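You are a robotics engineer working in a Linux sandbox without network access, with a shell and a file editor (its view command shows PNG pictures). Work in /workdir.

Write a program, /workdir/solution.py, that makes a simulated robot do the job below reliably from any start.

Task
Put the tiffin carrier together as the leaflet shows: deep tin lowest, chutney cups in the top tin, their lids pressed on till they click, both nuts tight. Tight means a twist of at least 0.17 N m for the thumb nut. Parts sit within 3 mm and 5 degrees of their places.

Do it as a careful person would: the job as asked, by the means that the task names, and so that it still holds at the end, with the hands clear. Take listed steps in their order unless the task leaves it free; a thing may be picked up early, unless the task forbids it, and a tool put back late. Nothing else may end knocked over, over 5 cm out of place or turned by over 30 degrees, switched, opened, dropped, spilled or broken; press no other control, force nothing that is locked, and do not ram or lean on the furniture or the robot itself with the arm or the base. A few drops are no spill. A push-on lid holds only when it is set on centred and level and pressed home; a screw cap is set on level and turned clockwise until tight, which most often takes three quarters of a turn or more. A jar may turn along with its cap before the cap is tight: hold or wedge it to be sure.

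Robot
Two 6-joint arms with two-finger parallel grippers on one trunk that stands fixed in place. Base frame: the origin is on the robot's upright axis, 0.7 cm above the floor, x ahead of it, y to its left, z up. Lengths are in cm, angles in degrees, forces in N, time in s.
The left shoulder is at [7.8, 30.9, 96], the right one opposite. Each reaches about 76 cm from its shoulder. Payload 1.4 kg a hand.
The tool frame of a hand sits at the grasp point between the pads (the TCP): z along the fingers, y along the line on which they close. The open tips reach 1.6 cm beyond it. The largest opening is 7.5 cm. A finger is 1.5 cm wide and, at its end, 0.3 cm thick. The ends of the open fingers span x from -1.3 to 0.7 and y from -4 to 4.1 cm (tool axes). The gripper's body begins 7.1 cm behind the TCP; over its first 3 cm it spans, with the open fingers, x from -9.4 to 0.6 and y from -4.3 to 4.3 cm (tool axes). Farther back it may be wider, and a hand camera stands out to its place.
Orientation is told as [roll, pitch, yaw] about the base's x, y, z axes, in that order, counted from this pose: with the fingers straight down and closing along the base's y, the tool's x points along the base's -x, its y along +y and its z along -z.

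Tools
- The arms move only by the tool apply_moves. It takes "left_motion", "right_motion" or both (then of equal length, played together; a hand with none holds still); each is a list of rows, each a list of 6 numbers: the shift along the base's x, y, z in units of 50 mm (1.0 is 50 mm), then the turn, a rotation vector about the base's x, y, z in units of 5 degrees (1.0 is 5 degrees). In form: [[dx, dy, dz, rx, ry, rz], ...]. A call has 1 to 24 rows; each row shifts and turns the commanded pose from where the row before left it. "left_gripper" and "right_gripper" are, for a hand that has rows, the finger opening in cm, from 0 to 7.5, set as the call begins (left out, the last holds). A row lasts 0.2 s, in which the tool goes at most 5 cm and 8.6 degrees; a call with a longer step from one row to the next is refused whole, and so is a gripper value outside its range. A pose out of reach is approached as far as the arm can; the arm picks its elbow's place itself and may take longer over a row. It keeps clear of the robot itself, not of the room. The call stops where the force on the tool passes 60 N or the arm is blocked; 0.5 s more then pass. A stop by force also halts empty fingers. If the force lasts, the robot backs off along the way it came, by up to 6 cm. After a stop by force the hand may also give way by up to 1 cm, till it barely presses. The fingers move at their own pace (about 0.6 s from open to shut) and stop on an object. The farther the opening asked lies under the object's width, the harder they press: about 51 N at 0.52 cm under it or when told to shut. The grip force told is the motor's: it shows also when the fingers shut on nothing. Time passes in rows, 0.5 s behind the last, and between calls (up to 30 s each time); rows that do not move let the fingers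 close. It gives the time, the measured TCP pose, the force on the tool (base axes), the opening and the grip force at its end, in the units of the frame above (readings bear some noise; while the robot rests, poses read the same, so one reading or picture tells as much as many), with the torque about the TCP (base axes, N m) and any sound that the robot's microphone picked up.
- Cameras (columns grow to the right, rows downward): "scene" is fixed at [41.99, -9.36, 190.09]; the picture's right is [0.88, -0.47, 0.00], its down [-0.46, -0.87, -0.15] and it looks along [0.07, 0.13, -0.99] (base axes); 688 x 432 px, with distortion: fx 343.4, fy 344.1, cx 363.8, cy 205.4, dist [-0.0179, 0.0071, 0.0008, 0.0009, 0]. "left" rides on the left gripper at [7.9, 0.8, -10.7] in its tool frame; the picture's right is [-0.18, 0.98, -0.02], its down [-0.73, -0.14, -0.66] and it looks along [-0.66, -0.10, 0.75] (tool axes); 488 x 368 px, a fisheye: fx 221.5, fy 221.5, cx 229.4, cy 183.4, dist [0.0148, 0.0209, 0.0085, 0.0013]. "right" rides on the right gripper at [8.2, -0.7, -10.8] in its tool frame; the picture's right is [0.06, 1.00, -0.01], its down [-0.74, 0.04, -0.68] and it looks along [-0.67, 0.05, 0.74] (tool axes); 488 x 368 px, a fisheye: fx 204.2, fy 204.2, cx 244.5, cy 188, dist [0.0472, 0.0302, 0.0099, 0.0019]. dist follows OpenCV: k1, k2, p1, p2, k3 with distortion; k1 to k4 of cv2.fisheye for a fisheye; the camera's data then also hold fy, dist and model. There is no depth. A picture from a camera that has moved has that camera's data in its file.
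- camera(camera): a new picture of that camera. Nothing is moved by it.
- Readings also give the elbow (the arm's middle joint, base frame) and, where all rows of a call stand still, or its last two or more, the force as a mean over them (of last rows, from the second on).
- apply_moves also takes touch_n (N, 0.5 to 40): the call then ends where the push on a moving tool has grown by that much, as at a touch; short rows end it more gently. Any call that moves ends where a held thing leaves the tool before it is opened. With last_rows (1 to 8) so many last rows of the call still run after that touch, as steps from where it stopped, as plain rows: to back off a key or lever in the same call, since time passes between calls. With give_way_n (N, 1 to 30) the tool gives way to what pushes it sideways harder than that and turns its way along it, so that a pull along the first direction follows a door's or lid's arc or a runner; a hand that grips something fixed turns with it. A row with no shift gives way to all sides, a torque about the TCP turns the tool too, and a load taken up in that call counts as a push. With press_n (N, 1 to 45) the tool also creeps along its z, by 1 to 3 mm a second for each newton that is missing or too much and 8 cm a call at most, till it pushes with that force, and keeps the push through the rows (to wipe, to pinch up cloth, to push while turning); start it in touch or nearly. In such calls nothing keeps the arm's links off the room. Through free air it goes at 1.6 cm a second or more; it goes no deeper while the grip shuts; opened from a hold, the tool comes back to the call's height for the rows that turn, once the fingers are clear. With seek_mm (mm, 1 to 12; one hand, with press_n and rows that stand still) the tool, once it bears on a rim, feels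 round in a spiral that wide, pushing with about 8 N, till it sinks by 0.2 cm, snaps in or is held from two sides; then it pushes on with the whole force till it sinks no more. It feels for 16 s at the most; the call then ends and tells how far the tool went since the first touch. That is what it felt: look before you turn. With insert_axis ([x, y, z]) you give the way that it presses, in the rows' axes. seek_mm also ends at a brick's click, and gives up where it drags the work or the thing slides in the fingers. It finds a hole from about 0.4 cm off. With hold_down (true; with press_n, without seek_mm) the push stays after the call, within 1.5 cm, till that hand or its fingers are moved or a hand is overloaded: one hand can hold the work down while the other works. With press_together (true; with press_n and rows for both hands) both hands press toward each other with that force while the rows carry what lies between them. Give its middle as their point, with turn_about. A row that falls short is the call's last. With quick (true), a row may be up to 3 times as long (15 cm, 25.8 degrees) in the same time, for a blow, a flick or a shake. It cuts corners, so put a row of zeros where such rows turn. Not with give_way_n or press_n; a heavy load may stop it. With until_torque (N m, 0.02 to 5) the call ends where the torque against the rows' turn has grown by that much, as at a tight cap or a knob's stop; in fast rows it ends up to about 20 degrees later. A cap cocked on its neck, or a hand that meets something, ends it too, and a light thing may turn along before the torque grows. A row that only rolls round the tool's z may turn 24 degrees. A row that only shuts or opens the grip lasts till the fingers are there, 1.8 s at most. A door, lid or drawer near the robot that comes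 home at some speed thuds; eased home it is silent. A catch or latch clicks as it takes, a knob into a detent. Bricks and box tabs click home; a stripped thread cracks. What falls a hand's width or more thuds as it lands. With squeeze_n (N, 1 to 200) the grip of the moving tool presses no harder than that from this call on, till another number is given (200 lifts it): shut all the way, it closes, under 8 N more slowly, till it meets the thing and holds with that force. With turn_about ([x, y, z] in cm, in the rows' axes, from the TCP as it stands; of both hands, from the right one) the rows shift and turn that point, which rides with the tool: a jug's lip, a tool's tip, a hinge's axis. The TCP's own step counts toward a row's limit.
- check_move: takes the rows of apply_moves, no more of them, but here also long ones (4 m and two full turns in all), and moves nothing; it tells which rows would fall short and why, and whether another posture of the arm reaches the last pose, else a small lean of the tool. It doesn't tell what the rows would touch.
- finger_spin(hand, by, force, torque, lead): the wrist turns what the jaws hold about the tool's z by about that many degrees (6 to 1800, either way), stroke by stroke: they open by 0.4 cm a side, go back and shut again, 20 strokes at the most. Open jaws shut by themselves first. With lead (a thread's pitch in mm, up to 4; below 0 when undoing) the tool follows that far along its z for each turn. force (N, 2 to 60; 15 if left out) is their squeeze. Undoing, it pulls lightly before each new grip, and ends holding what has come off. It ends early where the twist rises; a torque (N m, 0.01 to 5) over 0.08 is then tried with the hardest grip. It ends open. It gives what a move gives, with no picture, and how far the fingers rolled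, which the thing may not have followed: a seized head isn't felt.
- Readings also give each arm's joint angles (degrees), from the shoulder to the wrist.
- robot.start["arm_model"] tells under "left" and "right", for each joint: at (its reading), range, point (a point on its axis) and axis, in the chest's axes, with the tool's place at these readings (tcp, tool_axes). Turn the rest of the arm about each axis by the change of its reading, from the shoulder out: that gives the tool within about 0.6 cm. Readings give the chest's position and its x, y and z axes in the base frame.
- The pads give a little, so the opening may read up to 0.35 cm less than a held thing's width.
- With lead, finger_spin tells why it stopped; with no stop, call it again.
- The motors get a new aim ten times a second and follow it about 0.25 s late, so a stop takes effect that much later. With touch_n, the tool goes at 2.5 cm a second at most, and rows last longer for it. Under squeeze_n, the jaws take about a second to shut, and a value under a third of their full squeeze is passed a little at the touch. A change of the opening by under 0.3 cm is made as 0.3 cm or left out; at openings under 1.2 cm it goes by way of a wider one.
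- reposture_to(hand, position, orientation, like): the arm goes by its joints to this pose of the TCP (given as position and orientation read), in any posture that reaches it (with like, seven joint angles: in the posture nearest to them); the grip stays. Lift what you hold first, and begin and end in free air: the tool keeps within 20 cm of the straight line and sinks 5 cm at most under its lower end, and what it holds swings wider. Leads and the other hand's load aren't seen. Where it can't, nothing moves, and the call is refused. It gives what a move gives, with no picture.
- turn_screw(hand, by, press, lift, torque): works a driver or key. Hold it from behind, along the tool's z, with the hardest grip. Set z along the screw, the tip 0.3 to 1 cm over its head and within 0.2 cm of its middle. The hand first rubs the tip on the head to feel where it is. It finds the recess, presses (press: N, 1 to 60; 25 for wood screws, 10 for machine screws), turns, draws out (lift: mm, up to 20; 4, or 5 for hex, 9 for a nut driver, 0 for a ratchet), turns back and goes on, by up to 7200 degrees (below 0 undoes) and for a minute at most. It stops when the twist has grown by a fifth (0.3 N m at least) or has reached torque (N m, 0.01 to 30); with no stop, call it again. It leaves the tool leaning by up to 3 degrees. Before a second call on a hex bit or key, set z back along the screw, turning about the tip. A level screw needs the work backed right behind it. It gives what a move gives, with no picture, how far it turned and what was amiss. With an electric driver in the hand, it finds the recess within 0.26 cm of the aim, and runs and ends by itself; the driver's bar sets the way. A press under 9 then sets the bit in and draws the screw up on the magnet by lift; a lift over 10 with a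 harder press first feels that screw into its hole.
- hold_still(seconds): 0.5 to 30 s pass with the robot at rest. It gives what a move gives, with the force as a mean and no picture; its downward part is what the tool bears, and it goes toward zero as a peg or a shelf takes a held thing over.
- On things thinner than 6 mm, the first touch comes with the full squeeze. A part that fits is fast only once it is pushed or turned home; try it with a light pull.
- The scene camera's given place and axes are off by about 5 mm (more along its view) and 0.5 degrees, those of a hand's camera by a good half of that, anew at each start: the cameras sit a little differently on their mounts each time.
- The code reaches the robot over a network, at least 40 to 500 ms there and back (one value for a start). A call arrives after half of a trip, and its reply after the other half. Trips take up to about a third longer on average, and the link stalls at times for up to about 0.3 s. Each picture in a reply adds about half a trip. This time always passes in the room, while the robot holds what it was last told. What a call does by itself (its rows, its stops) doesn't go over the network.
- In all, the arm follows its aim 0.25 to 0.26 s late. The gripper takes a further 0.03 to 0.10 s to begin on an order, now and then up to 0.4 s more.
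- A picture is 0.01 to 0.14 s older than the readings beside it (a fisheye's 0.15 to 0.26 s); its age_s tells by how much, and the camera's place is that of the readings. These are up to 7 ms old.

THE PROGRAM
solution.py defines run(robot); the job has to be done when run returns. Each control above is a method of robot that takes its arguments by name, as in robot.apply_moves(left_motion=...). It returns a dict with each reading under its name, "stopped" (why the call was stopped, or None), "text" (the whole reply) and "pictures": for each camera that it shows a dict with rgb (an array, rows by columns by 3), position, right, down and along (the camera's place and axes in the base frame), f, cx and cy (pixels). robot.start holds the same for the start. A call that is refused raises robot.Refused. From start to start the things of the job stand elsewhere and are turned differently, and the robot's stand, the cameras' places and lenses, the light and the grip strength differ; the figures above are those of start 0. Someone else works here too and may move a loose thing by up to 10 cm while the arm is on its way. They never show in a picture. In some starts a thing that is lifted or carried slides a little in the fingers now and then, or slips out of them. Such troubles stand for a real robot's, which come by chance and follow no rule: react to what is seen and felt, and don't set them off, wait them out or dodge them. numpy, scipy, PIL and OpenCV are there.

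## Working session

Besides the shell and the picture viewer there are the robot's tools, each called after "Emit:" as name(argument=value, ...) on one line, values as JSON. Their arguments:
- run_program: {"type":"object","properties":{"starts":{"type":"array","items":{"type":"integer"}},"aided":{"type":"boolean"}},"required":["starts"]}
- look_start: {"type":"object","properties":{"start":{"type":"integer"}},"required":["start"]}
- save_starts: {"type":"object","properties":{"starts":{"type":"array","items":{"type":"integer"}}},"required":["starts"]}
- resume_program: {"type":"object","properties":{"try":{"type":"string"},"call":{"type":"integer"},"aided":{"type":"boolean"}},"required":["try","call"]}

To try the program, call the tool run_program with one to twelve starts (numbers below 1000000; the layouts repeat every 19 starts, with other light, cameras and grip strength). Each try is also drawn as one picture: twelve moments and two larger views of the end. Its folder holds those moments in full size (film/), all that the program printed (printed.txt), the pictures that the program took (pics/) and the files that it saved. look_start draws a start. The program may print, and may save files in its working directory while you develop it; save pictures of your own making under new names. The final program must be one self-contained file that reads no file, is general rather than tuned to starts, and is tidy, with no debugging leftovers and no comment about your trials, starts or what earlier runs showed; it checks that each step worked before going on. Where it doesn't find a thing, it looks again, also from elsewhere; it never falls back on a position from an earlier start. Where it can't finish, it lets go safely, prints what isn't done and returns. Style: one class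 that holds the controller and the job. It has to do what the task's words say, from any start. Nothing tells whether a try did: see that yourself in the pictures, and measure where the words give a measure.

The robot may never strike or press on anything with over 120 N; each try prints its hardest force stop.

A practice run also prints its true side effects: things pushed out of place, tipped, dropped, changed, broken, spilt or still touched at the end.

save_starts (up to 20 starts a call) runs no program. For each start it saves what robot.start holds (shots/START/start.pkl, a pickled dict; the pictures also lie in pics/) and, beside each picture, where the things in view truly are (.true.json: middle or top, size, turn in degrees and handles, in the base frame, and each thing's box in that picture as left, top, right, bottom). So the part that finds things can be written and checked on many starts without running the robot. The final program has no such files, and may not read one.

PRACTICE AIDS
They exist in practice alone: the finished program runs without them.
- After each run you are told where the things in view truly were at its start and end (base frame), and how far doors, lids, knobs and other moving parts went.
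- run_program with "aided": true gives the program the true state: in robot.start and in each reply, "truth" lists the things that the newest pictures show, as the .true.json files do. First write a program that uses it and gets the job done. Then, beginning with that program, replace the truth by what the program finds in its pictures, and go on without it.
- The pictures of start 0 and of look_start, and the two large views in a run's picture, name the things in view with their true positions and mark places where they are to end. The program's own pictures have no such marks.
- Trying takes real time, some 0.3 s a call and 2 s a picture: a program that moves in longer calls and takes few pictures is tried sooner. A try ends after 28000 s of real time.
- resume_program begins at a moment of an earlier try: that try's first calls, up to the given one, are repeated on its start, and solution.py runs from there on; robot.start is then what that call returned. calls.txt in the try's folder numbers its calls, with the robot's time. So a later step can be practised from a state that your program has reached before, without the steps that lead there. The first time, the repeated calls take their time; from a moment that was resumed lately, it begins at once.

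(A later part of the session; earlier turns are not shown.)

```bash
cd /workdir; cat src/e_motion.py src/f_grasp.py
```

```text
    # ------------------------------------------------------------ moving

    def read_arm(self, arm, reply):
        angles = np.array(reply[arm.name + '_joint angles'])[arm.turning]
        # What the arm's error model leaves out changes as the arm moves.
        kept = math.exp(-norm(angles - arm.angles) / 40)
        self.mean[arm.drift] *= kept
        self.covariance[arm.drift] *= kept
        self.covariance[:, arm.drift] *= kept
        self.covariance[arm.drift, arm.drift] += (1 - kept ** 2) * DRIFT ** 2
        rotation = Rotation.from_euler('xyz', reply[arm.name + '_orientation'], degrees=True).as_matrix()
        arm.angles, arm.reading = angles, pose(reply[arm.name + '_position'], rotation @ FINGERS_DOWN)
        arm.width, arm.grip = reply[arm.name + '_width'], reply[arm.name + '_grip_force']
        arm.force, arm.moment = np.array(reply[arm.name + '_ft_force']), np.array(reply[arm.name + '_moment'])

    def reading_for(self, arm, tool):
        """What the arm reads when its tool truly has this pose."""
        reading = tool
        for _ in range(2):
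            reading = reading @ inverse(self.true_tool(arm, joint_angles(arm, reading)[0], reading)[0]) @ tool
        return reading

    def spare(self, arm, tool):
        """How many degrees the tightest joint has to spare at this true pose of the tool."""
        foot = pose(arm.shoulder)
        angles, stretch = joint_angles(arm, foot @ nudge(-self.mean[arm.foot_error]) @ inverse(foot) @ tool)
        angles = angles - self.mean[arm.joint_error[:6]]
        return min(stretch, np.min(angles - arm.limits[:, 0]), np.min(arm.limits[:, 1] - angles))

    def send(self, arm, aims, pace=4.5, rest=0, **options):
        """Leads the commanded pose through the aims, by at most `pace` cm a row, and rests some rows."""
        rows = []
        for aim in aims:
            step = gap(arm.aim, aim)
            count = max(1, math.ceil(max(norm(step[:3]) / pace, norm(step[3:]) / DEG / min(8, 4 * pace))))
            rows += [list(np.r_[step[:3], step[3:] / DEG] / 5 / count)] * count
            arm.aim = aim
        self.rested = not aims and not options
        rows += [[0.0] * 6] * rest
        for first in range(0, len(rows), 24):
            reply = self.robot.apply_moves(**{arm.name + '_motion': rows[first:first + 24]}, **options)
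            for each in self.arms:
                self.read_arm(each, reply)
            self.clicks += any(sound in (reply.get('heard') or '') for sound in ('snap', 'click'))
            if reply['stopped'] or 'out of reach' in reply['text']:
                arm.aim, arm.astray = arm.reading, True
                raise Trouble(f'the {arm.name} arm was stopped: {reply["stopped"] or "out of reach"}')

    def aim_anew(self, arm):
        """After a stop the commanded pose is known only roughly. In free air, this sets it."""
        if arm.astray:
            arm.aim, arm.astray, self.rested = arm.reading, False, False
            orientation = Rotation.from_matrix(arm.aim[:3, :3] @ FINGERS_DOWN).as_euler('xyz', degrees=True)
            self.read_arm(arm, self.robot.reposture_to(hand=arm.name, position=arm.aim[:3, 3].tolist(),
                                                       orientation=orientation.tolist(), like=np.insert(arm.angles, 2, 0).tolist()))

    def set_fingers(self, arm, opening, **options):
        if opening != arm.opening or options:
            arm.opening = opening
            self.send(arm, [], rest=1, **{arm.name + '_gripper': opening}, **options)

    def surface(self, arm, width, spacing=0.5):
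        key = round(width, 1), spacing
        if key not in arm.surfaces:
            blocks = hand_blocks(key[0], arm.mount)
            arm.surfaces[key] = np.vstack([block_surface(block, spacing * (1 if k < 6 else 1.8))
                                           for k, block in enumerate(blocks)])
        return arm.surfaces[key]

    def obstacles(self, ignore=()):
        return [obstacle(self.where(part), self.scale * SOLIDS[part.kind]) for part in self.parts if part not in ignore]

    def surroundings(self, arm):
        """All that a moving arm has to keep clear of: the parts, the table and the other arm."""
        other = self.other(arm)
        elbow, wrist = forward(other, other.angles)[1][2:4]
        along = unit(wrist - elbow)
        forearm = pose(elbow, turn(unit(np.cross(UP, along)) * math.acos(along[2])))
        return self.obstacles([arm.load]) + [
            obstacle(np.eye(4), np.array([(0, 0, 0, 200, self.table - 9, self.table + BOARD)])),
            obstacle(self.where(other), hand_tubes(other.width, other.mount)),
            obstacle(forearm, np.array([(0, 0, 0, 5.0, -4, other.lower)]))]

    def ground(self, points):
        """The height of the table or of a board under each point."""
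        return self.table + BOARD * (on_grid(self.wood, points) > 0)

    def clearance(self, points, obstacles, enough=3.0):
        """How far the points keep from the obstacles, as far as that is less than enough."""
        low, high = points.min(0), points.max(0)
        for to_part, tubes, centre, radius in obstacles:
            if norm(centre - centre.clip(low, high)) < radius + enough:
                near = points[norm(points - centre) < radius + enough]
                if len(near):
                    enough = min(enough, distance_to(carry(to_part, near), tubes).min())
        return enough

    def body(self, arm, spacing=0.5):
        """Points on the hand and on what it holds, in the tool's axes."""
        points = self.surface(arm, max(arm.width, arm.opening), spacing)
        if arm.load:
            points = np.vstack([points, carry(arm.load.local, self.scale * np.vstack(SKINS[arm.load.kind]))])
        return points

    def within_reach(self, arm, tool, spare=2.5):
        """The pose, drawn in toward the shoulder as far as the arm needs."""
        for _ in range(40):
            if self.spare(arm, tool) > spare:
                return tool
            tool = shifted(tool, 0.5 * unit((arm.foot - tool[:3, 3]) * [1, 1, 0]))
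        return None

    def route(self, arm, target, height):
        """Poses that rise to a height, poses that swing over by the joints, and poses that sink to the target."""
        start = self.where(arm)
        spare = min(2.5, self.spare(arm, start) - 1, self.spare(arm, target) - 1)
        rise, sink = ([end] + [self.within_reach(arm, shifted(end, (z - end[2, 3]) * UP), spare)
                               for z in np.arange(height, end[2, 3] + 0.1, -1.5)[::-1]] for end in (start, target))
        if any(step is None for step in rise + sink):
            return None
        first, last = rise[-1], sink[-1]
        ends = [joint_angles(arm, end)[0] for end in (first, last)]
        swing = []
        count = 2 + int(max(norm(gap(first, last)[:3]) / 1.5, np.abs(ends[1] - ends[0]).max() / 3))
        for share in np.linspace(0, 1, count)[1:-1]:
            step = forward(arm, ends[0] + share * (ends[1] - ends[0]))[0]
            step[2, 3] = first[2, 3] + share * (last[2, 3] - first[2, 3])
            swing.append(self.within_reach(arm, step, spare))
        return None if any(step is None for step in swing) else (rise, [first] + swing + [last], sink[::-1])

    def travel(self, arm, target, margin=2.5):
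        """Moves the hand and its load to the target on the lowest path that keeps clear of everything."""
        self.aim_anew(arm)
        obstacles, points, start = self.surroundings(arm), self.body(arm, 0.8), self.where(arm)
        if norm(gap(start, target) * [1, 1, 1, 20, 20, 20]) < 1.5:
            return

        def clear(steps, needed):
            return all(self.clearance(carry(step, points), obstacles, needed) >= needed for step in steps)

        least = 0.6 * min(self.clearance(carry(end, points), obstacles) for end in (start, target))
        for height in np.arange(min(start[2, 3], target[2, 3]), self.table + 36, 1.5):
            legs = self.route(arm, target, height)
            if legs and clear(legs[1], margin) and clear(legs[0] + legs[2], least):
                path = [step for leg in legs if len(leg) > 1 for step in leg[2:-1:2] + 2 * leg[-1:]]
                path = path[:-1] or [target]
                self.send(arm, [self.reading_for(arm, step) for step in path])
                return
        raise Trouble(f'the {arm.name} arm finds no free path')

    def glide(self, arm, target, pace=1.0, rest=0):
        """Moves straight to a pose nearby, keeping the command's present lead on the tool."""
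        self.send(arm, [advanced(arm.aim, gap(self.where(arm), target))], pace, rest)

    def home_in(self, arm, target, within=0.12):
        """Corrects the command until the fingertips are at the target."""
        for _ in range(8):
            tool = self.where(arm)
            if norm(carry(tool, FINGERTIP) - carry(target, FINGERTIP)) < within:
                break
            self.send(arm, [advanced(arm.aim, 0.6 * gap(tool, target))], 1.0)

    def relax(self, arm):
        """Takes the strain off the arm."""
        self.send(arm, [arm.reading])

    def lower(self, arm, touch, depth, spots, within, guided=-0.2, way=UP):
        """Steps down to the pose where a touch may come and on by `depth`, or until the hand bears on something.
        It passes that pose only with the spots, given in the tool's axes, in line; below `guided` they
        are given some play. Returns the depth reached."""
        least_lag, waits = math.inf, 0
        for _ in range(90):
            tool = self.where(arm)
            height, lag = tool[2, 3] - touch[2, 3], arm.reading[2, 3] - arm.aim[2, 3]
            least_lag = min(least_lag, lag)
            if height < 0.05 - depth or lag > least_lag + 1.25:
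                break
            in_line = shifted(touch, height * way)
            miss = norm((carry(tool, spots) - carry(in_line, spots))[:, :2]).max()
            step = 0.45 * gap(tool, in_line) * (lag < least_lag + 0.85) * max(0.0, 1 - 0.12 * (height < guided) / miss)
            if step.any() and -0.1 < height and miss > within * (1 + waits / 8) + 0.1 * max(0, height - 0.5):
                waits += 1
            else:
                step[:3] -= way * np.clip(0.35 * height, 0.2, 0.9 if lag < least_lag + 0.7 else 0.3)
            self.send(arm, [advanced(arm.aim, step)])
        return -height

    def draw_back(self, arm):
        """Leaves the thing that the hand has reached for, the way it came."""
        if arm.way_back is not None:
            way, arm.way_back = arm.way_back, None
            self.glide(arm, shifted(self.where(arm), way), 0.6, rest=1)

    def park(self, arm):
        corner = hand_pose([22, -50 * arm.mirror, 100], -40 * arm.mirror, 0)
        if norm(gap(self.where(arm), corner)[:3]) > 4:
            self.travel(arm, corner)

    def clear_hands(self):
        for arm in sorted(self.arms, key=lambda arm: -self.where(arm)[2, 3]):
            self.park(arm)
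            self.set_fingers(arm, 7.5)

    def watch(self, arm, spots, avoid=()):
        """Brings a free hand's camera close to the spots, clear of the other hand at the poses to avoid."""
        other, middle = self.other(arm), np.mean(spots, 0)
        screens = [obstacle(tool, hand_tubes(3, other.mount)) for tool in avoid]
        obstacles = self.surroundings(arm)
        self.set_fingers(arm, 7.5)
        points, own = self.body(arm, 1.2), hand_tubes(arm.width, arm.mount)[:-2]
        radial, options = bearing(middle - arm.foot), []
        for around, aside, tilt, dip, distance in itertools.product(
                (-45, -20, 0, 20, 45), (-35, 0, 35), (0, 15, 30, 45), (25, 40, 55), (16, 19, 22, 26, 30, 35)):
            tool = hand_pose([0, 0, 0], radial + around + aside, tilt)
            eye = middle + distance * (math.sin(dip * DEG) * UP - math.cos(dip * DEG) * heading(radial + around))
            tool = shifted(tool, eye - carry(tool, arm.mount[:3, 3]))
            sights = unit(carry(inverse(tool @ arm.mount), spots))
            if sights[:, 2].min() > 0.5 and sights[:, 1].min() > -0.6:
                options.append((distance + 0.05 * abs(around) + 0.03 * abs(aside) + 0.1 * abs(dip - 40), eye, tool))
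        best = None
        for cost, eye, tool in sorted(options, key=lambda option: option[0]):
            if best and cost > best[0]:
                break
            hand = carry(tool, points)
            if self.spare(arm, tool) > 5 and self.clearance(hand, obstacles) >= 3 and self.clearance(hand, screens, 6) >= 6:
                unseen = hidden(carry(inverse(tool), spots), arm.mount[:3, 3], own)
                for to_tool, tubes, _, _ in screens:
                    unseen |= hidden(carry(to_tool, spots), carry(to_tool, eye), tubes)
                cost += 25 * unseen.mean()
                if best is None or cost < best[0]:
                    best = cost, tool
        if best:
            self.travel(arm, best[1])

    # ------------------------------------------------------------ grasping

    def grasps(self, kind):
        """The ways to hold a part: the tool's pose in the part's axes, and the opening to come with."""
        scale, top = self.scale, self.scale * HEIGHT[kind]

        def grasp(tip, azimuth, tilt, opening, lean=0.0):
            return Record(tool=tip_pose(tip, azimuth, tilt, lean), opening=opening, cost=(tilt / 40) ** 2 + (lean / 30) ** 2)

        tilts = TILTS
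        if kind in TINS:
            return [grasp(5.72 * scale * heading(around) + (top - 1.9) * UP - (0.6 - tilt / 90) * heading(around + side),
                          around + side, tilt, 2.0)
                    for around in range(0, 360, 10) if abs(wrapped(around, 180)) > 25
                    for side in (90, -90) for tilt in tilts]
        if kind == 'cup':
            return [grasp(1.87 * scale * heading(azimuth + side) + (top - 1.1) * UP, azimuth, tilt, 1.7)
                    for azimuth in range(0, 360, 15) for side in (90, -90) for tilt in tilts]
        if kind == 'handle':
            # The bar is square: it is held by two faces or by two edges, and turns in the fingers otherwise.
            return [grasp((HANDLE.bar_level * scale - math.cos(lean * DEG)) * UP + math.sin(lean * DEG) * heading(azimuth + 90),
                          azimuth, tilt, 4.0, lean)
                    for azimuth in (0, 180) for tilt in (-15,) + tilts[:-1] for lean in (-41, 0, 41)]
        depth, opening = {'tiffin lid': (1.3, 4.0), 'cup lid': (0.58, 5.4), 'nut': (0.9, 4.0)}[kind]
        return [grasp((top - depth) * UP, azimuth, tilt, opening) for azimuth in range(0, 360, 15) for tilt in tilts]

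    def ease(self, arm, tool, opening, obstacles, rise, caution=1.0):
        """What it costs to bring the hand to a pose from `rise` above it; infinite if it cannot be done."""
        spare = min(self.spare(arm, tool), self.spare(arm, shifted(tool, rise * UP)))
        if spare < 4 * caution:
            return math.inf
        points = carry(tool, self.surface(arm, opening))
        room = self.clearance(points, obstacles, 1.5)
        low = points[points[:, 2] < self.table + BOARD]
        scrape = np.max(self.ground(low) - low[:, 2], initial=0)
        return math.inf if room < 0.25 * caution else 4 / spare + 0.8 / room + 5 * max(0.0, scrape - 0.2)

    def choose_grasp(self, part, place, goals, rise):
        """The best arm, grasp and goal to take a part from a place straight to one of the goals, or None."""
        obstacles, best = self.obstacles([part]), None
        for arm in self.arms:
            known = {}

            def ease(tool, opening, rise):
                key = (rise, *np.round(tool[:3].ravel(), 2))
                if key not in known:
                    known[key] = self.ease(arm, tool, opening, obstacles, rise)
                return known[key]

            for grasp in sorted(self.grasps(part.kind), key=lambda grasp: grasp.cost):
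                if best and grasp.cost + 1.1 > best.cost:
                    break
                cost = grasp.cost + ease(place @ grasp.tool, grasp.opening, 5)
                for goal in goals if cost < math.inf else ():
                    total = cost + ease(goal @ grasp.tool, self.scale * GRIPS[part.kind][0] + RELEASE, rise)
                    if total < (best.cost if best else math.inf):
                        best = Record(part=part, arm=arm, grasp=grasp, goal=goal, cost=total)
        return best
```

```bash
cd /workdir; cat src/g_survey.py src/h_handle.py
```

```text
    # ------------------------------------------------------------ finding the parts

    def mask_parts(self, view):
        """Marks where a picture shows neither the robot nor a part that is known."""
        to_camera, covered = inverse(self.locate_camera(view)[0]), np.zeros(view.lit.shape, np.uint8)
        for part in self.parts:
            frame = to_camera @ self.where(part)
            for piece in SKINS[part.kind]:
                cover(view, covered, carry(frame, self.scale * piece))
        view.bare = view.lit & np.isinf(view.depth) & (cv2.dilate(covered, np.ones((5, 5))) == 0)

    def lay_flat(self, view, z):
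        """A picture laid onto a level plane, and for each cell how sharply and surely it shows there."""
        camera, slope = self.locate_camera(view)
        points = carry(inverse(camera), GRID + z * UP).astype(np.float32)
        pixels = project(view, points)
        sure = view.arm is None
        if view.arm and self.parts:
            frame, frame_slope = self.locate(self.parts[0])
            slope = adjoint(inverse(frame))[:2] @ (slope - frame_slope)
            sure = 1 / (1 + np.trace(slope @ self.covariance @ slope.T) / 0.6 ** 2) ** 2
        seen = lookup(view.bare, pixels) & (points[..., 2] > 0)
        return sample(view.smooth, pixels), sure * seen * (view.focal[0] / norm(points)) ** 2

    def map_ground(self, views):
        """Tells the boards from the bare table by their redder colour, and finds the table's front edge."""
        offsets = (GRID - self.where(self.frame)[:3, 3]) * [1, 1, 0]
        middle, sums = norm((offsets - [4, 0, 0]) * [2, 1, 0]) < 38, 0
        for view in views:
            self.mask_parts(view)
            flat, weight = self.lay_flat(view, self.table + BOARD / 2)
            red = (flat[..., 0] - flat[..., 1]) / (flat[..., 0] + flat[..., 1] + 20)
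            if np.count_nonzero(weight[middle]) > 0.3 * middle.sum():
                low, high = np.percentile(red[middle & (weight > 0)], [20, 93])
                sums = sums + np.dstack([weight * np.clip(4 * (red - low) / (high - low + 0.01) - 2, -1, 1), weight])
        sums = sums + 0.02 * cv2.GaussianBlur(sums, (0, 0), 10)
        self.wood = sums[..., 0] / (sums[..., 1] + 1e-4)
        bare = (cv2.dilate(self.wood, np.ones((3, 3))) < -0.5) & (norm(offsets) < 45)
        patches = cv2.connectedComponents(bare.astype(np.uint8))[1]
        ways = heading(np.arange(-30, 30, 0.5))
        edges = np.percentile(offsets[patches == np.bincount(patches[bare]).argmax()][::5] @ ways.T, 0.3, axis=0)
        self.inland = offsets @ ways[edges.argmax()] - edges.max()

    def hints(self, part, views, count=8):
        """Places where the pictures hint at a part, the likeliest first."""
        shown = max((each for each in self.family(part) if each is part or each.kind in TINS + ('tiffin lid',)),
                    key=lambda each: self.where(each)[2, 3])
        edges, votes, weights, places = bundle(hallmark(shown.kind)), 0, 5, []
        edges.points *= self.scale
        height = edges.points[0, 2] + (shown is not part) * shown.local[2, 3]
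        for view in views:
            self.mask_parts(view)
            flat, weight = self.lay_flat(view, self.table + BOARD / 2 + height)
            score = likeness(flat, edges, range(0, 180, 12) if part.kind == 'handle' else [0])
            if part.kind == 'handle':  # its bar is dark
                light = flat.sum(-1) + 1
                score = score * (1.1 - cv2.GaussianBlur(light, (0, 0), 1.5) / cv2.blur(light, (25, 25)))
            votes, weights = votes + weight * cv2.dilate(score, np.ones((3, 3))), weights + weight
        score = cv2.GaussianBlur(votes / weights, (0, 0), 1) * (self.inland > -1)
        score *= np.min([norm((GRID - arm.foot)[..., :2]) for arm in self.arms], 0) < REACH
        for _ in range(count):
            place = GRID[np.unravel_index(score.argmax(), score.shape)]
            places.append(place + (self.table + BOARD / 2) * UP)
            score[norm(GRID - place) < 2 + RADIUS[part.kind] / 2] = 0
        return places

    def by_sharpness(self, views, place):
        """The pictures that show a place most sharply, and the other ones."""
        def sharpness(view):
            points = carry(inverse(self.locate_camera(view)[0]), place + 3 * heading(np.arange(0, 360, 45)))
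            return np.mean(lookup(view.bare, project(view, points)) * view.focal[0] / norm(points))

        views = sorted(views, key=sharpness, reverse=True)
        count = 2 + sum(sharpness(view) > 0.6 * sharpness(views[0]) for view in views[2:4])
        return views[:count], views[count:]

    def colour(self, part, points, views):
        """The shares of red, green and blue at these points of a part."""
        colours = [np.ones(3)]
        for view in views:
            frame = inverse(self.locate_camera(view)[0]) @ self.where(part)
            pixels = project(view, carry(frame, self.scale * points))
            seen = lookup(view.bare, pixels) & ~hidden(points, inverse(frame)[:3, 3] / self.scale, SOLIDS[part.kind])
            colours += list(lookup(view.smooth, pixels[seen]) + 8)
        return np.mean(colours / np.sum(colours, 1)[:, None], 0)

    def seats_greenness(self, tin, views):
        """How much greener a tin is where the rings for the cups should be than right across from there."""
        rings = np.vstack([arc(seat + SEAT.top * UP, (SEAT.inner + SEAT.outer) / 2, 0.3)[0] for seat in seat_places()])
        return (self.colour(tin, rings, views) - self.colour(tin, rings * [-1, -1, 1], views))[1]

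    def oddness(self, part, views):
        """How much a part's height and colour speak against it: lids are orange, cups steel and nuts brass."""
        lowest = carry(self.where(part), self.scale * np.vstack(SKINS[part.kind]))[:, 2].min()
        leeway = 0.7 if self.frame in self.parts and part is not self.frame else 2.5
        red, green, blue = self.colour(part, arc(HEIGHT[part.kind] * UP, 0.6 * RADIUS[part.kind], 0.3)[0], views)
        tint = {'cup lid': red - green - 0.07, 'cup': green - red + 0.07, 'nut': 2 * green - blue - red - 0.05}.get(part.kind, 0)
        if part.kind == 'top tin':
            tint = 12 * (self.seats_greenness(part, views) - 0.008)
        return 2 * max(0, -tint) + 0.4 * max(0, abs(lowest - self.table - BOARD / 2) - leeway)

    def try_at(self, part, place, views):
        """Fits a part at a place, however it is turned or leans there, and rates the fit."""
        family, (sharp, blurred) = self.family(part), self.by_sharpness(views, place)
        if RADIUS[part.kind] > 5:
            guesses = [(level(place, yaw), spreads(1.0, 0.8, 0.15 if part is self.frame else 2, 9), 1)
                       for yaw in range(0, 360 if len(family) > 3 else 180, 20)]
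        else:
            guesses = [(level(place), spreads(0.5, 0.5, lean, 0), 1 - lean / 250) for lean in (2, 12)]
            if part.kind == 'nut':
                guesses += [(pose(place + UP, turn(40 * DEG * heading(side))) @ pose(-UP), spreads(0.5, 0.5, 12, 0), 0.9)
                            for side in range(0, 360, 45)]
        before, fits = self.snapshot(), []
        for frame, deviations, favour in guesses:
            self.put(part, None, frame, deviations)
            fits.append((favour * self.study(sharp, family, ROUGH)[0], part.local, deviations))
            self.restore(before)
        self.put(part, None, *max(fits, key=lambda each: each[0])[1:])
        if part.kind == 'top tin' and self.seats_greenness(part, sharp) < 0:
            part.local = part.local @ level([0, 0, 0], 180)
        share = self.study(sharp, family, ROUGH)[0]
        self.study(blurred, family, ROUGH)
        return share - self.oddness(part, sharp)

    def discover(self, part, views):
        """Looks in the pictures for a part whose place is not known."""
        places = self.hints(part, views)
        self.parts += self.family(part)
        before, best, best_rating = self.snapshot(), None, 0.4
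        for place in places:
            self.restore(before)
            rating = self.try_at(part, place, views)
            if rating > best_rating:
                best, best_rating = self.snapshot(), rating
            if rating > 0.62:
                break
        self.restore(best or before)
        if best is None:
            self.forget(part)
        else:
            self.table = self.where(self.frame)[2, 3] if self.frame in self.parts else self.where(part)[2, 3] - BOARD

    def discover_all(self, views):
        """Finds the frame, with the help of other large parts if need be, and then the rest."""
        for part in 2 * self.kit[:3]:
            if self.frame not in self.parts and part not in self.parts and part.parent is None:
                self.discover(part, views)
        if self.frame in self.parts:
            if not self.wood.any():
                self.map_ground(views)
            for part in self.kit:
                if part not in self.parts:
                    self.discover(part, views)
            self.study(views, self.parts)

    def overlook(self, arm, x, y, azimuth, tilt, height=24):
        self.travel(arm, self.within_reach(arm, hand_pose([x, y, self.table + height], azimuth, tilt)))
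        return self.take_picture(arm)

    def survey(self):
        """Looks over the whole table, from above and from several places of each hand, until every part is found."""
        before, known = self.snapshot(), self.frame in self.parts
        for aside, height in ((0, 24), (5, 22), (-5, 22)):
            self.clear_hands()
            views = [self.take_picture()]
            for arm in self.arms:
                side = -arm.mirror
                views += [self.overlook(arm, x + aside, side * (y + aside), side * azimuth, tilt, height)
                          for x, y, azimuth, tilt in OUTLOOKS]
                self.park(arm)
            self.restore(before)
            for view in views[1:]:
                self.fit_fingers(view)
            self.parts = self.family(self.frame)
            if not (known and self.follow(self.frame, views, SLID)):
                self.parts = []
            self.discover_all(views)
            if len(self.parts) == len(self.kit):
                self.map_ground(views)
                return
        raise Trouble('not found: ' + ', '.join(part.kind for part in self.kit if part not in self.parts))

    def find_again(self, part, arm):
        """Looks for a part around the place where it was, and then everywhere."""
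        place = self.where(part)[:3, 3]
        radial = bearing(place - arm.foot)
        self.set_fingers(arm, 7.5)
        views = [self.overlook(arm, *(place - 7 * heading(radial + 3 * aside))[:2], radial + aside, 20) for aside in (-20, 20)]
        self.park(arm)
        views.append(self.take_picture())
        self.forget(part)
        self.study(views, self.parts)
        self.discover_all(views)
        if part not in self.parts:
            self.survey()
    # ------------------------------------------------------------ picking up and putting down

    def rest_level(self, part):
        """Takes a part on even ground to be level if it seems nearly so; one at a board's edge may lean."""
        place = self.where(part)
        even = np.ptp(self.ground(arc(place[:3, 3], RADIUS[part.kind] + 0.4, 0.5)[0])) == 0
        if slant(place) < (2.5 if RADIUS[part.kind] > 5 else 16 * even):
            self.loosen(part, spreads(0, 0, slant(place), 0))
            self.assume(part, None, level(place[:3, 3], bearing(place[:3, 0])), spreads(9, 9, 0.3, 90))

    def sight(self, part, arm):
        """Tells whether a part is under the hand, and finds its pose there."""
        return self.follow(part, self.look([arm], but=part), STIRRED if RADIUS[part.kind] > 5 else TUMBLED)

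    def approach(self, part, plan):
        """Brings a hand over a part. Tells whether the plan still holds for what it sees there."""
        place = self.where(part)
        self.park(self.other(plan.arm))
        self.set_fingers(plan.arm, plan.grasp.opening)
        self.travel(plan.arm, shifted(place @ plan.grasp.tool, 6 * way_out(place @ plan.grasp.tool)))
        if not self.sight(part, plan.arm):
            self.find_again(part, plan.arm)
            return False
        return norm(gap(place, self.where(part)) * [1, 1, 1, 8, 8, 8]) < 1.2

    def pick(self, part, plan):
        """Takes up the part under the hand, and finds how it sits in the fingers."""
        arm = plan.arm

        def sink(height, within):
            tool = self.where(part) @ plan.grasp.tool
            arm.way_back = 4 * way_out(tool)
            return self.lower(arm, shifted(tool, height * way_out(tool)), 0, [FINGERTIP], within, way=way_out(tool))

        sink(3, 0.5)
        if self.sight(part, arm) is False:
            raise Trouble(f'the {part.kind} is no longer under the hand')
        self.rest_level(part)
        if sink(1.2, 0.25) < -0.45 or sink(0, 0.15) < -0.45:
            raise Trouble(f'the fingers do not get down around the {part.kind}')
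        self.set_fingers(arm, 0, squeeze_n=GRIPS[part.kind][1])
        if not self.grips(arm, part):
            raise Trouble(f'the fingers missed the {part.kind}')
        self.attach(part, arm)
        arm.load, arm.way_back, part.seat = part, 4 * UP, None
        self.draw_back(arm)
        self.loosen(part, spreads(0.15, 0.1, 1.5, 2))
        self.follow(part, self.look([arm]), TUMBLED)

    def grips(self, arm, part):
        width = GRIPS[part.kind][0]
        return abs(arm.width - width * self.scale) < min(0.75 * width, 0.25 + 0.1 * width)

    def check_load(self, arm, views):
        if not self.grips(arm, arm.load) or self.follow(arm.load, views, TUMBLED) is False:
            raise Trouble(f'the {arm.load.kind} has slipped in the {arm.name} hand')

    def holding_pose(self, arm, place, above=0.0):
        """The tool's pose that puts the load at or above a place."""
        return shifted(place @ inverse(arm.load.local), above * UP)

    def choose_goal(self, arm, goals, rise, caution=0.1):
        """The goal that suits the load best as it now sits in the fingers."""
        obstacles = self.obstacles([arm.load])
        costs = [self.ease(arm, self.holding_pose(arm, goal), arm.width + RELEASE, obstacles, rise, caution) for goal in goals]
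        return goals[np.argmin(costs)] if min(costs) < math.inf else None

    def release(self, arm, parent):
        """Lets go of the load where it rests, and draws the fingers up from it."""
        part = arm.load
        self.relax(arm)
        self.attach(part, parent)
        arm.load, arm.way_back = None, 3.5 * way_out(self.where(arm))
        self.loosen(part, spreads(0.12, 0.25, 1.5, 1))
        self.set_fingers(arm, max(1.3, arm.width + RELEASE))
        self.draw_back(arm)

    def free_places(self, part, wanted, shun=()):
        """Even spots with room for a part, those closest to all the wanted points first."""
        flat = (np.abs(self.wood) > 0.4) & (cv2.morphologyEx(np.sign(self.wood), cv2.MORPH_GRADIENT, np.ones((3, 3))) == 0)
        even = CELL * cv2.distanceTransform(flat.astype(np.uint8), cv2.DIST_L2, 5)
        radius, carrier = RADIUS[part.kind], self.where(self.frame)[:3, 3]
        free = (even > min(5.0, radius + 0.7)) & (self.inland > radius + 2) & (self.inland < 38 - radius)
        free &= norm((GRID - carrier)[..., :2]) < 48
        for other in self.parts:
            if other.parent is None and other is not part:
                free &= norm((GRID - self.where(other)[:3, 3])[..., :2]) > min(6.5, radius) + RADIUS[other.kind] + 1.5
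        for centre in shun:
            free &= norm((GRID - centre)[..., :2]) > radius + 13
        cost, places = np.max([norm((GRID - point)[..., :2]) for point in wanted], 0), []
        while free.any() and len(places) < 40:
            spot = GRID[free][cost[free].argmin()]
            places.append(spot + self.ground(spot) * UP)
            free &= norm(GRID - spot) > 3
        return places

    def put_aside(self, arm, wanted, shun=()):
        """Puts the load down on a free spot."""
        for place in self.free_places(arm.load, wanted, shun):
            goal = self.choose_goal(arm, all_round(place), 4, 1.0)
            if goal is not None:
                return self.set_down(arm, goal)
        raise Trouble(f'there is no room to put the {arm.load.kind} down')

    def set_down(self, arm, place):
        """Puts the load on the table or on a board."""
        part = arm.load
        self.travel(arm, self.holding_pose(arm, place, 4))
        self.check_load(arm, self.look([arm]))
        self.lower(arm, self.holding_pose(arm, place), 1.5, [part.local[:3, 3]], 0.3)
        self.release(arm, None)
        self.sight(part, arm)

    def plan_stopover(self, part, goals, rise):
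        """A plan that takes a part to a spot from which some hand can take it to one of the goals."""
        plans = []
        for place in self.free_places(part, [arm.foot for arm in self.arms]):
            onward = RADIUS[part.kind] > 5 or self.choose_grasp(part, level(place), goals, rise)
            plan = onward and self.choose_grasp(part, self.where(part), all_round(place), 4)
            onward = plan and self.choose_grasp(part, plan.goal, goals, rise)
            if onward:
                plan.cost += onward.cost
                plans.append(plan)
            if len(plans) == 3:
                break
        return min(plans, key=lambda plan: plan.cost, default=None)

    def fetch(self, parts, seats, rise):
        """Gets one of the parts into a hand that can take it to one of the seats, by way of the table
        if no single grasp will do. Returns that arm and that seat."""
        for _ in range(8):
            goals = [self.where(self.frame) @ seat for seat in seats]
            for part in parts:
                self.rest_level(part)
            plans = [self.choose_grasp(part, self.where(part), goals, rise) for part in parts]
            direct = any(plans)
            if not direct:
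                plans = [self.plan_stopover(part, goals, rise) for part in parts]
            if not any(plans):
                raise OutOfReach(f'no hand can take the {parts[0].kind} to its place')
            plan = min(filter(None, plans), key=lambda plan: plan.cost)
            if self.approach(plan.part, plan):
                self.pick(plan.part, plan)
                goal = self.choose_goal(plan.arm, goals if direct else all_round(plan.goal[:3, 3]), rise if direct else 4)
                if goal is None:
                    self.put_aside(plan.arm, [self.where(plan.part)[:3, 3]])
                elif direct:
                    return plan.arm, seats[[each is goal for each in goals].index(True)]
                else:
                    self.set_down(plan.arm, plan.goal if RADIUS[plan.part.kind] > 5 else goal)
        raise Trouble(f'the {parts[0].kind} cannot be got hold of')

    # ------------------------------------------------------------ fitting parts on

    def check_carrier(self, views):
        if not self.follow(self.frame, views, SLID):
            raise Trouble('the carrier is not where it was')

    def check_both(self, arm):
        """Looks at the load and at the carrier with both hands' cameras."""
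        views = self.look([arm, self.other(arm)])
        self.check_load(arm, views)
        self.check_carrier(views)

    def seat_error(self, part, seat):
        """How far the part's worst point is from its seat on the carrier: sideways and upward."""
        marks = self.scale * MARKS[part.kind]
        errors = carry(inverse(self.where(self.frame)) @ self.where(part), marks) - carry(seat, marks)
        return norm(errors[:, :2]).max(), errors[:, 2].max()

    def insert(self, arm, seat, entry, hover, within):
        """Lowers the load to its seat on the carrier, through the opening that it meets `entry` above the seat.
        Wherever it catches on the way it is lifted, looked at again and tried anew."""
        part = arm.load

        def above(height):
            return self.holding_pose(arm, self.where(self.frame) @ seat, height)

        def spots():
            return carry(part.local, self.scale * MARKS[part.kind])

        self.travel(arm, above(hover))
        tops = carry(above(entry), spots()) + (RADIUS[part.kind] < 5) * (HEIGHT[part.kind] + 0.7) * UP
        self.watch(self.other(arm), tops, [above(hover), above(entry), above(0)])
        self.check_both(arm)
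        catch = entry
        for attempt in range(14):
            if catch == entry:
                self.lower(arm, above(entry + 1.1), 0, spots(), 0.2)
                self.check_both(arm)
            aside = 0.04 * math.sqrt(max(0, attempt - 1)) * heading(137.5 * attempt)
            if self.lower(arm, shifted(above(catch), aside), min(2.4, catch + 0.15), spots(), within) > 2.3:
                self.lower(arm, above(0), 0.15, spots(), 0.3, guided=entry)
            views = self.look(self.arms)
            self.check_carrier(views)
            self.follow(part, views, STIRRED if RADIUS[part.kind] > 5 else STIRRED[:2])
            across, up = self.seat_error(part, seat)
            if across < 0.3 and up < min(0.35, 0.6 * entry):
                return
            catch = up if across < 0.3 and up < entry - 0.9 else entry
            self.glide(arm, shifted(self.where(arm), (catch + (2.4 if catch == entry else 1.7) - up) * UP), 0.5)
        raise Trouble(f'the {part.kind} does not go into its place')

    def seated(self, part, views):
        """Tells whether the pictures show a part in its seat on the carrier."""
        if self.follow(part, views, TUMBLED) is False:
            return False
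        across, up = self.seat_error(part, part.seat)
        return across < 0.4 and up < 0.35 and slant(part.local) < 8

    def mount(self, kind, seats, entry, hover):
        """Sets a part of this kind into one of the seats, which differ only in their yaw."""
        parts = [part for part in self.kit if part.kind == kind]
        there = [part for part in parts if part.seat is not None and norm(part.seat[:3, 3] - seats[0][:3, 3]) < 1.5]
        if not there or not self.seated(there[0], self.look_at(there[0])):
            arm, seat = self.fetch(there or [part for part in parts if part.seat is None], seats, max(3, hover - 0.7))
            part = arm.load
            self.insert(arm, seat, entry, hover, 0.07)
            part.seat = seat
            self.release(arm, self.frame)
            self.glide(arm, self.within_reach(arm, shifted(self.where(arm), 3 * UP), 0.5), 1.5)
            views = self.look(self.arms)
            self.check_carrier(views)
            if not self.seated(part, views):
                raise Trouble(f'the {kind} does not sit right')

    def look_at(self, part):
        """A close picture of a part on the carrier."""
        top = carry(self.where(part), [HEIGHT[part.kind] * UP])
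        arm = min(self.arms, key=lambda arm: norm(top[0] - arm.foot))
        self.clear_hands()
        self.watch(arm, top)
        views = self.look([arm])
        self.check_carrier(views)
        return views
```

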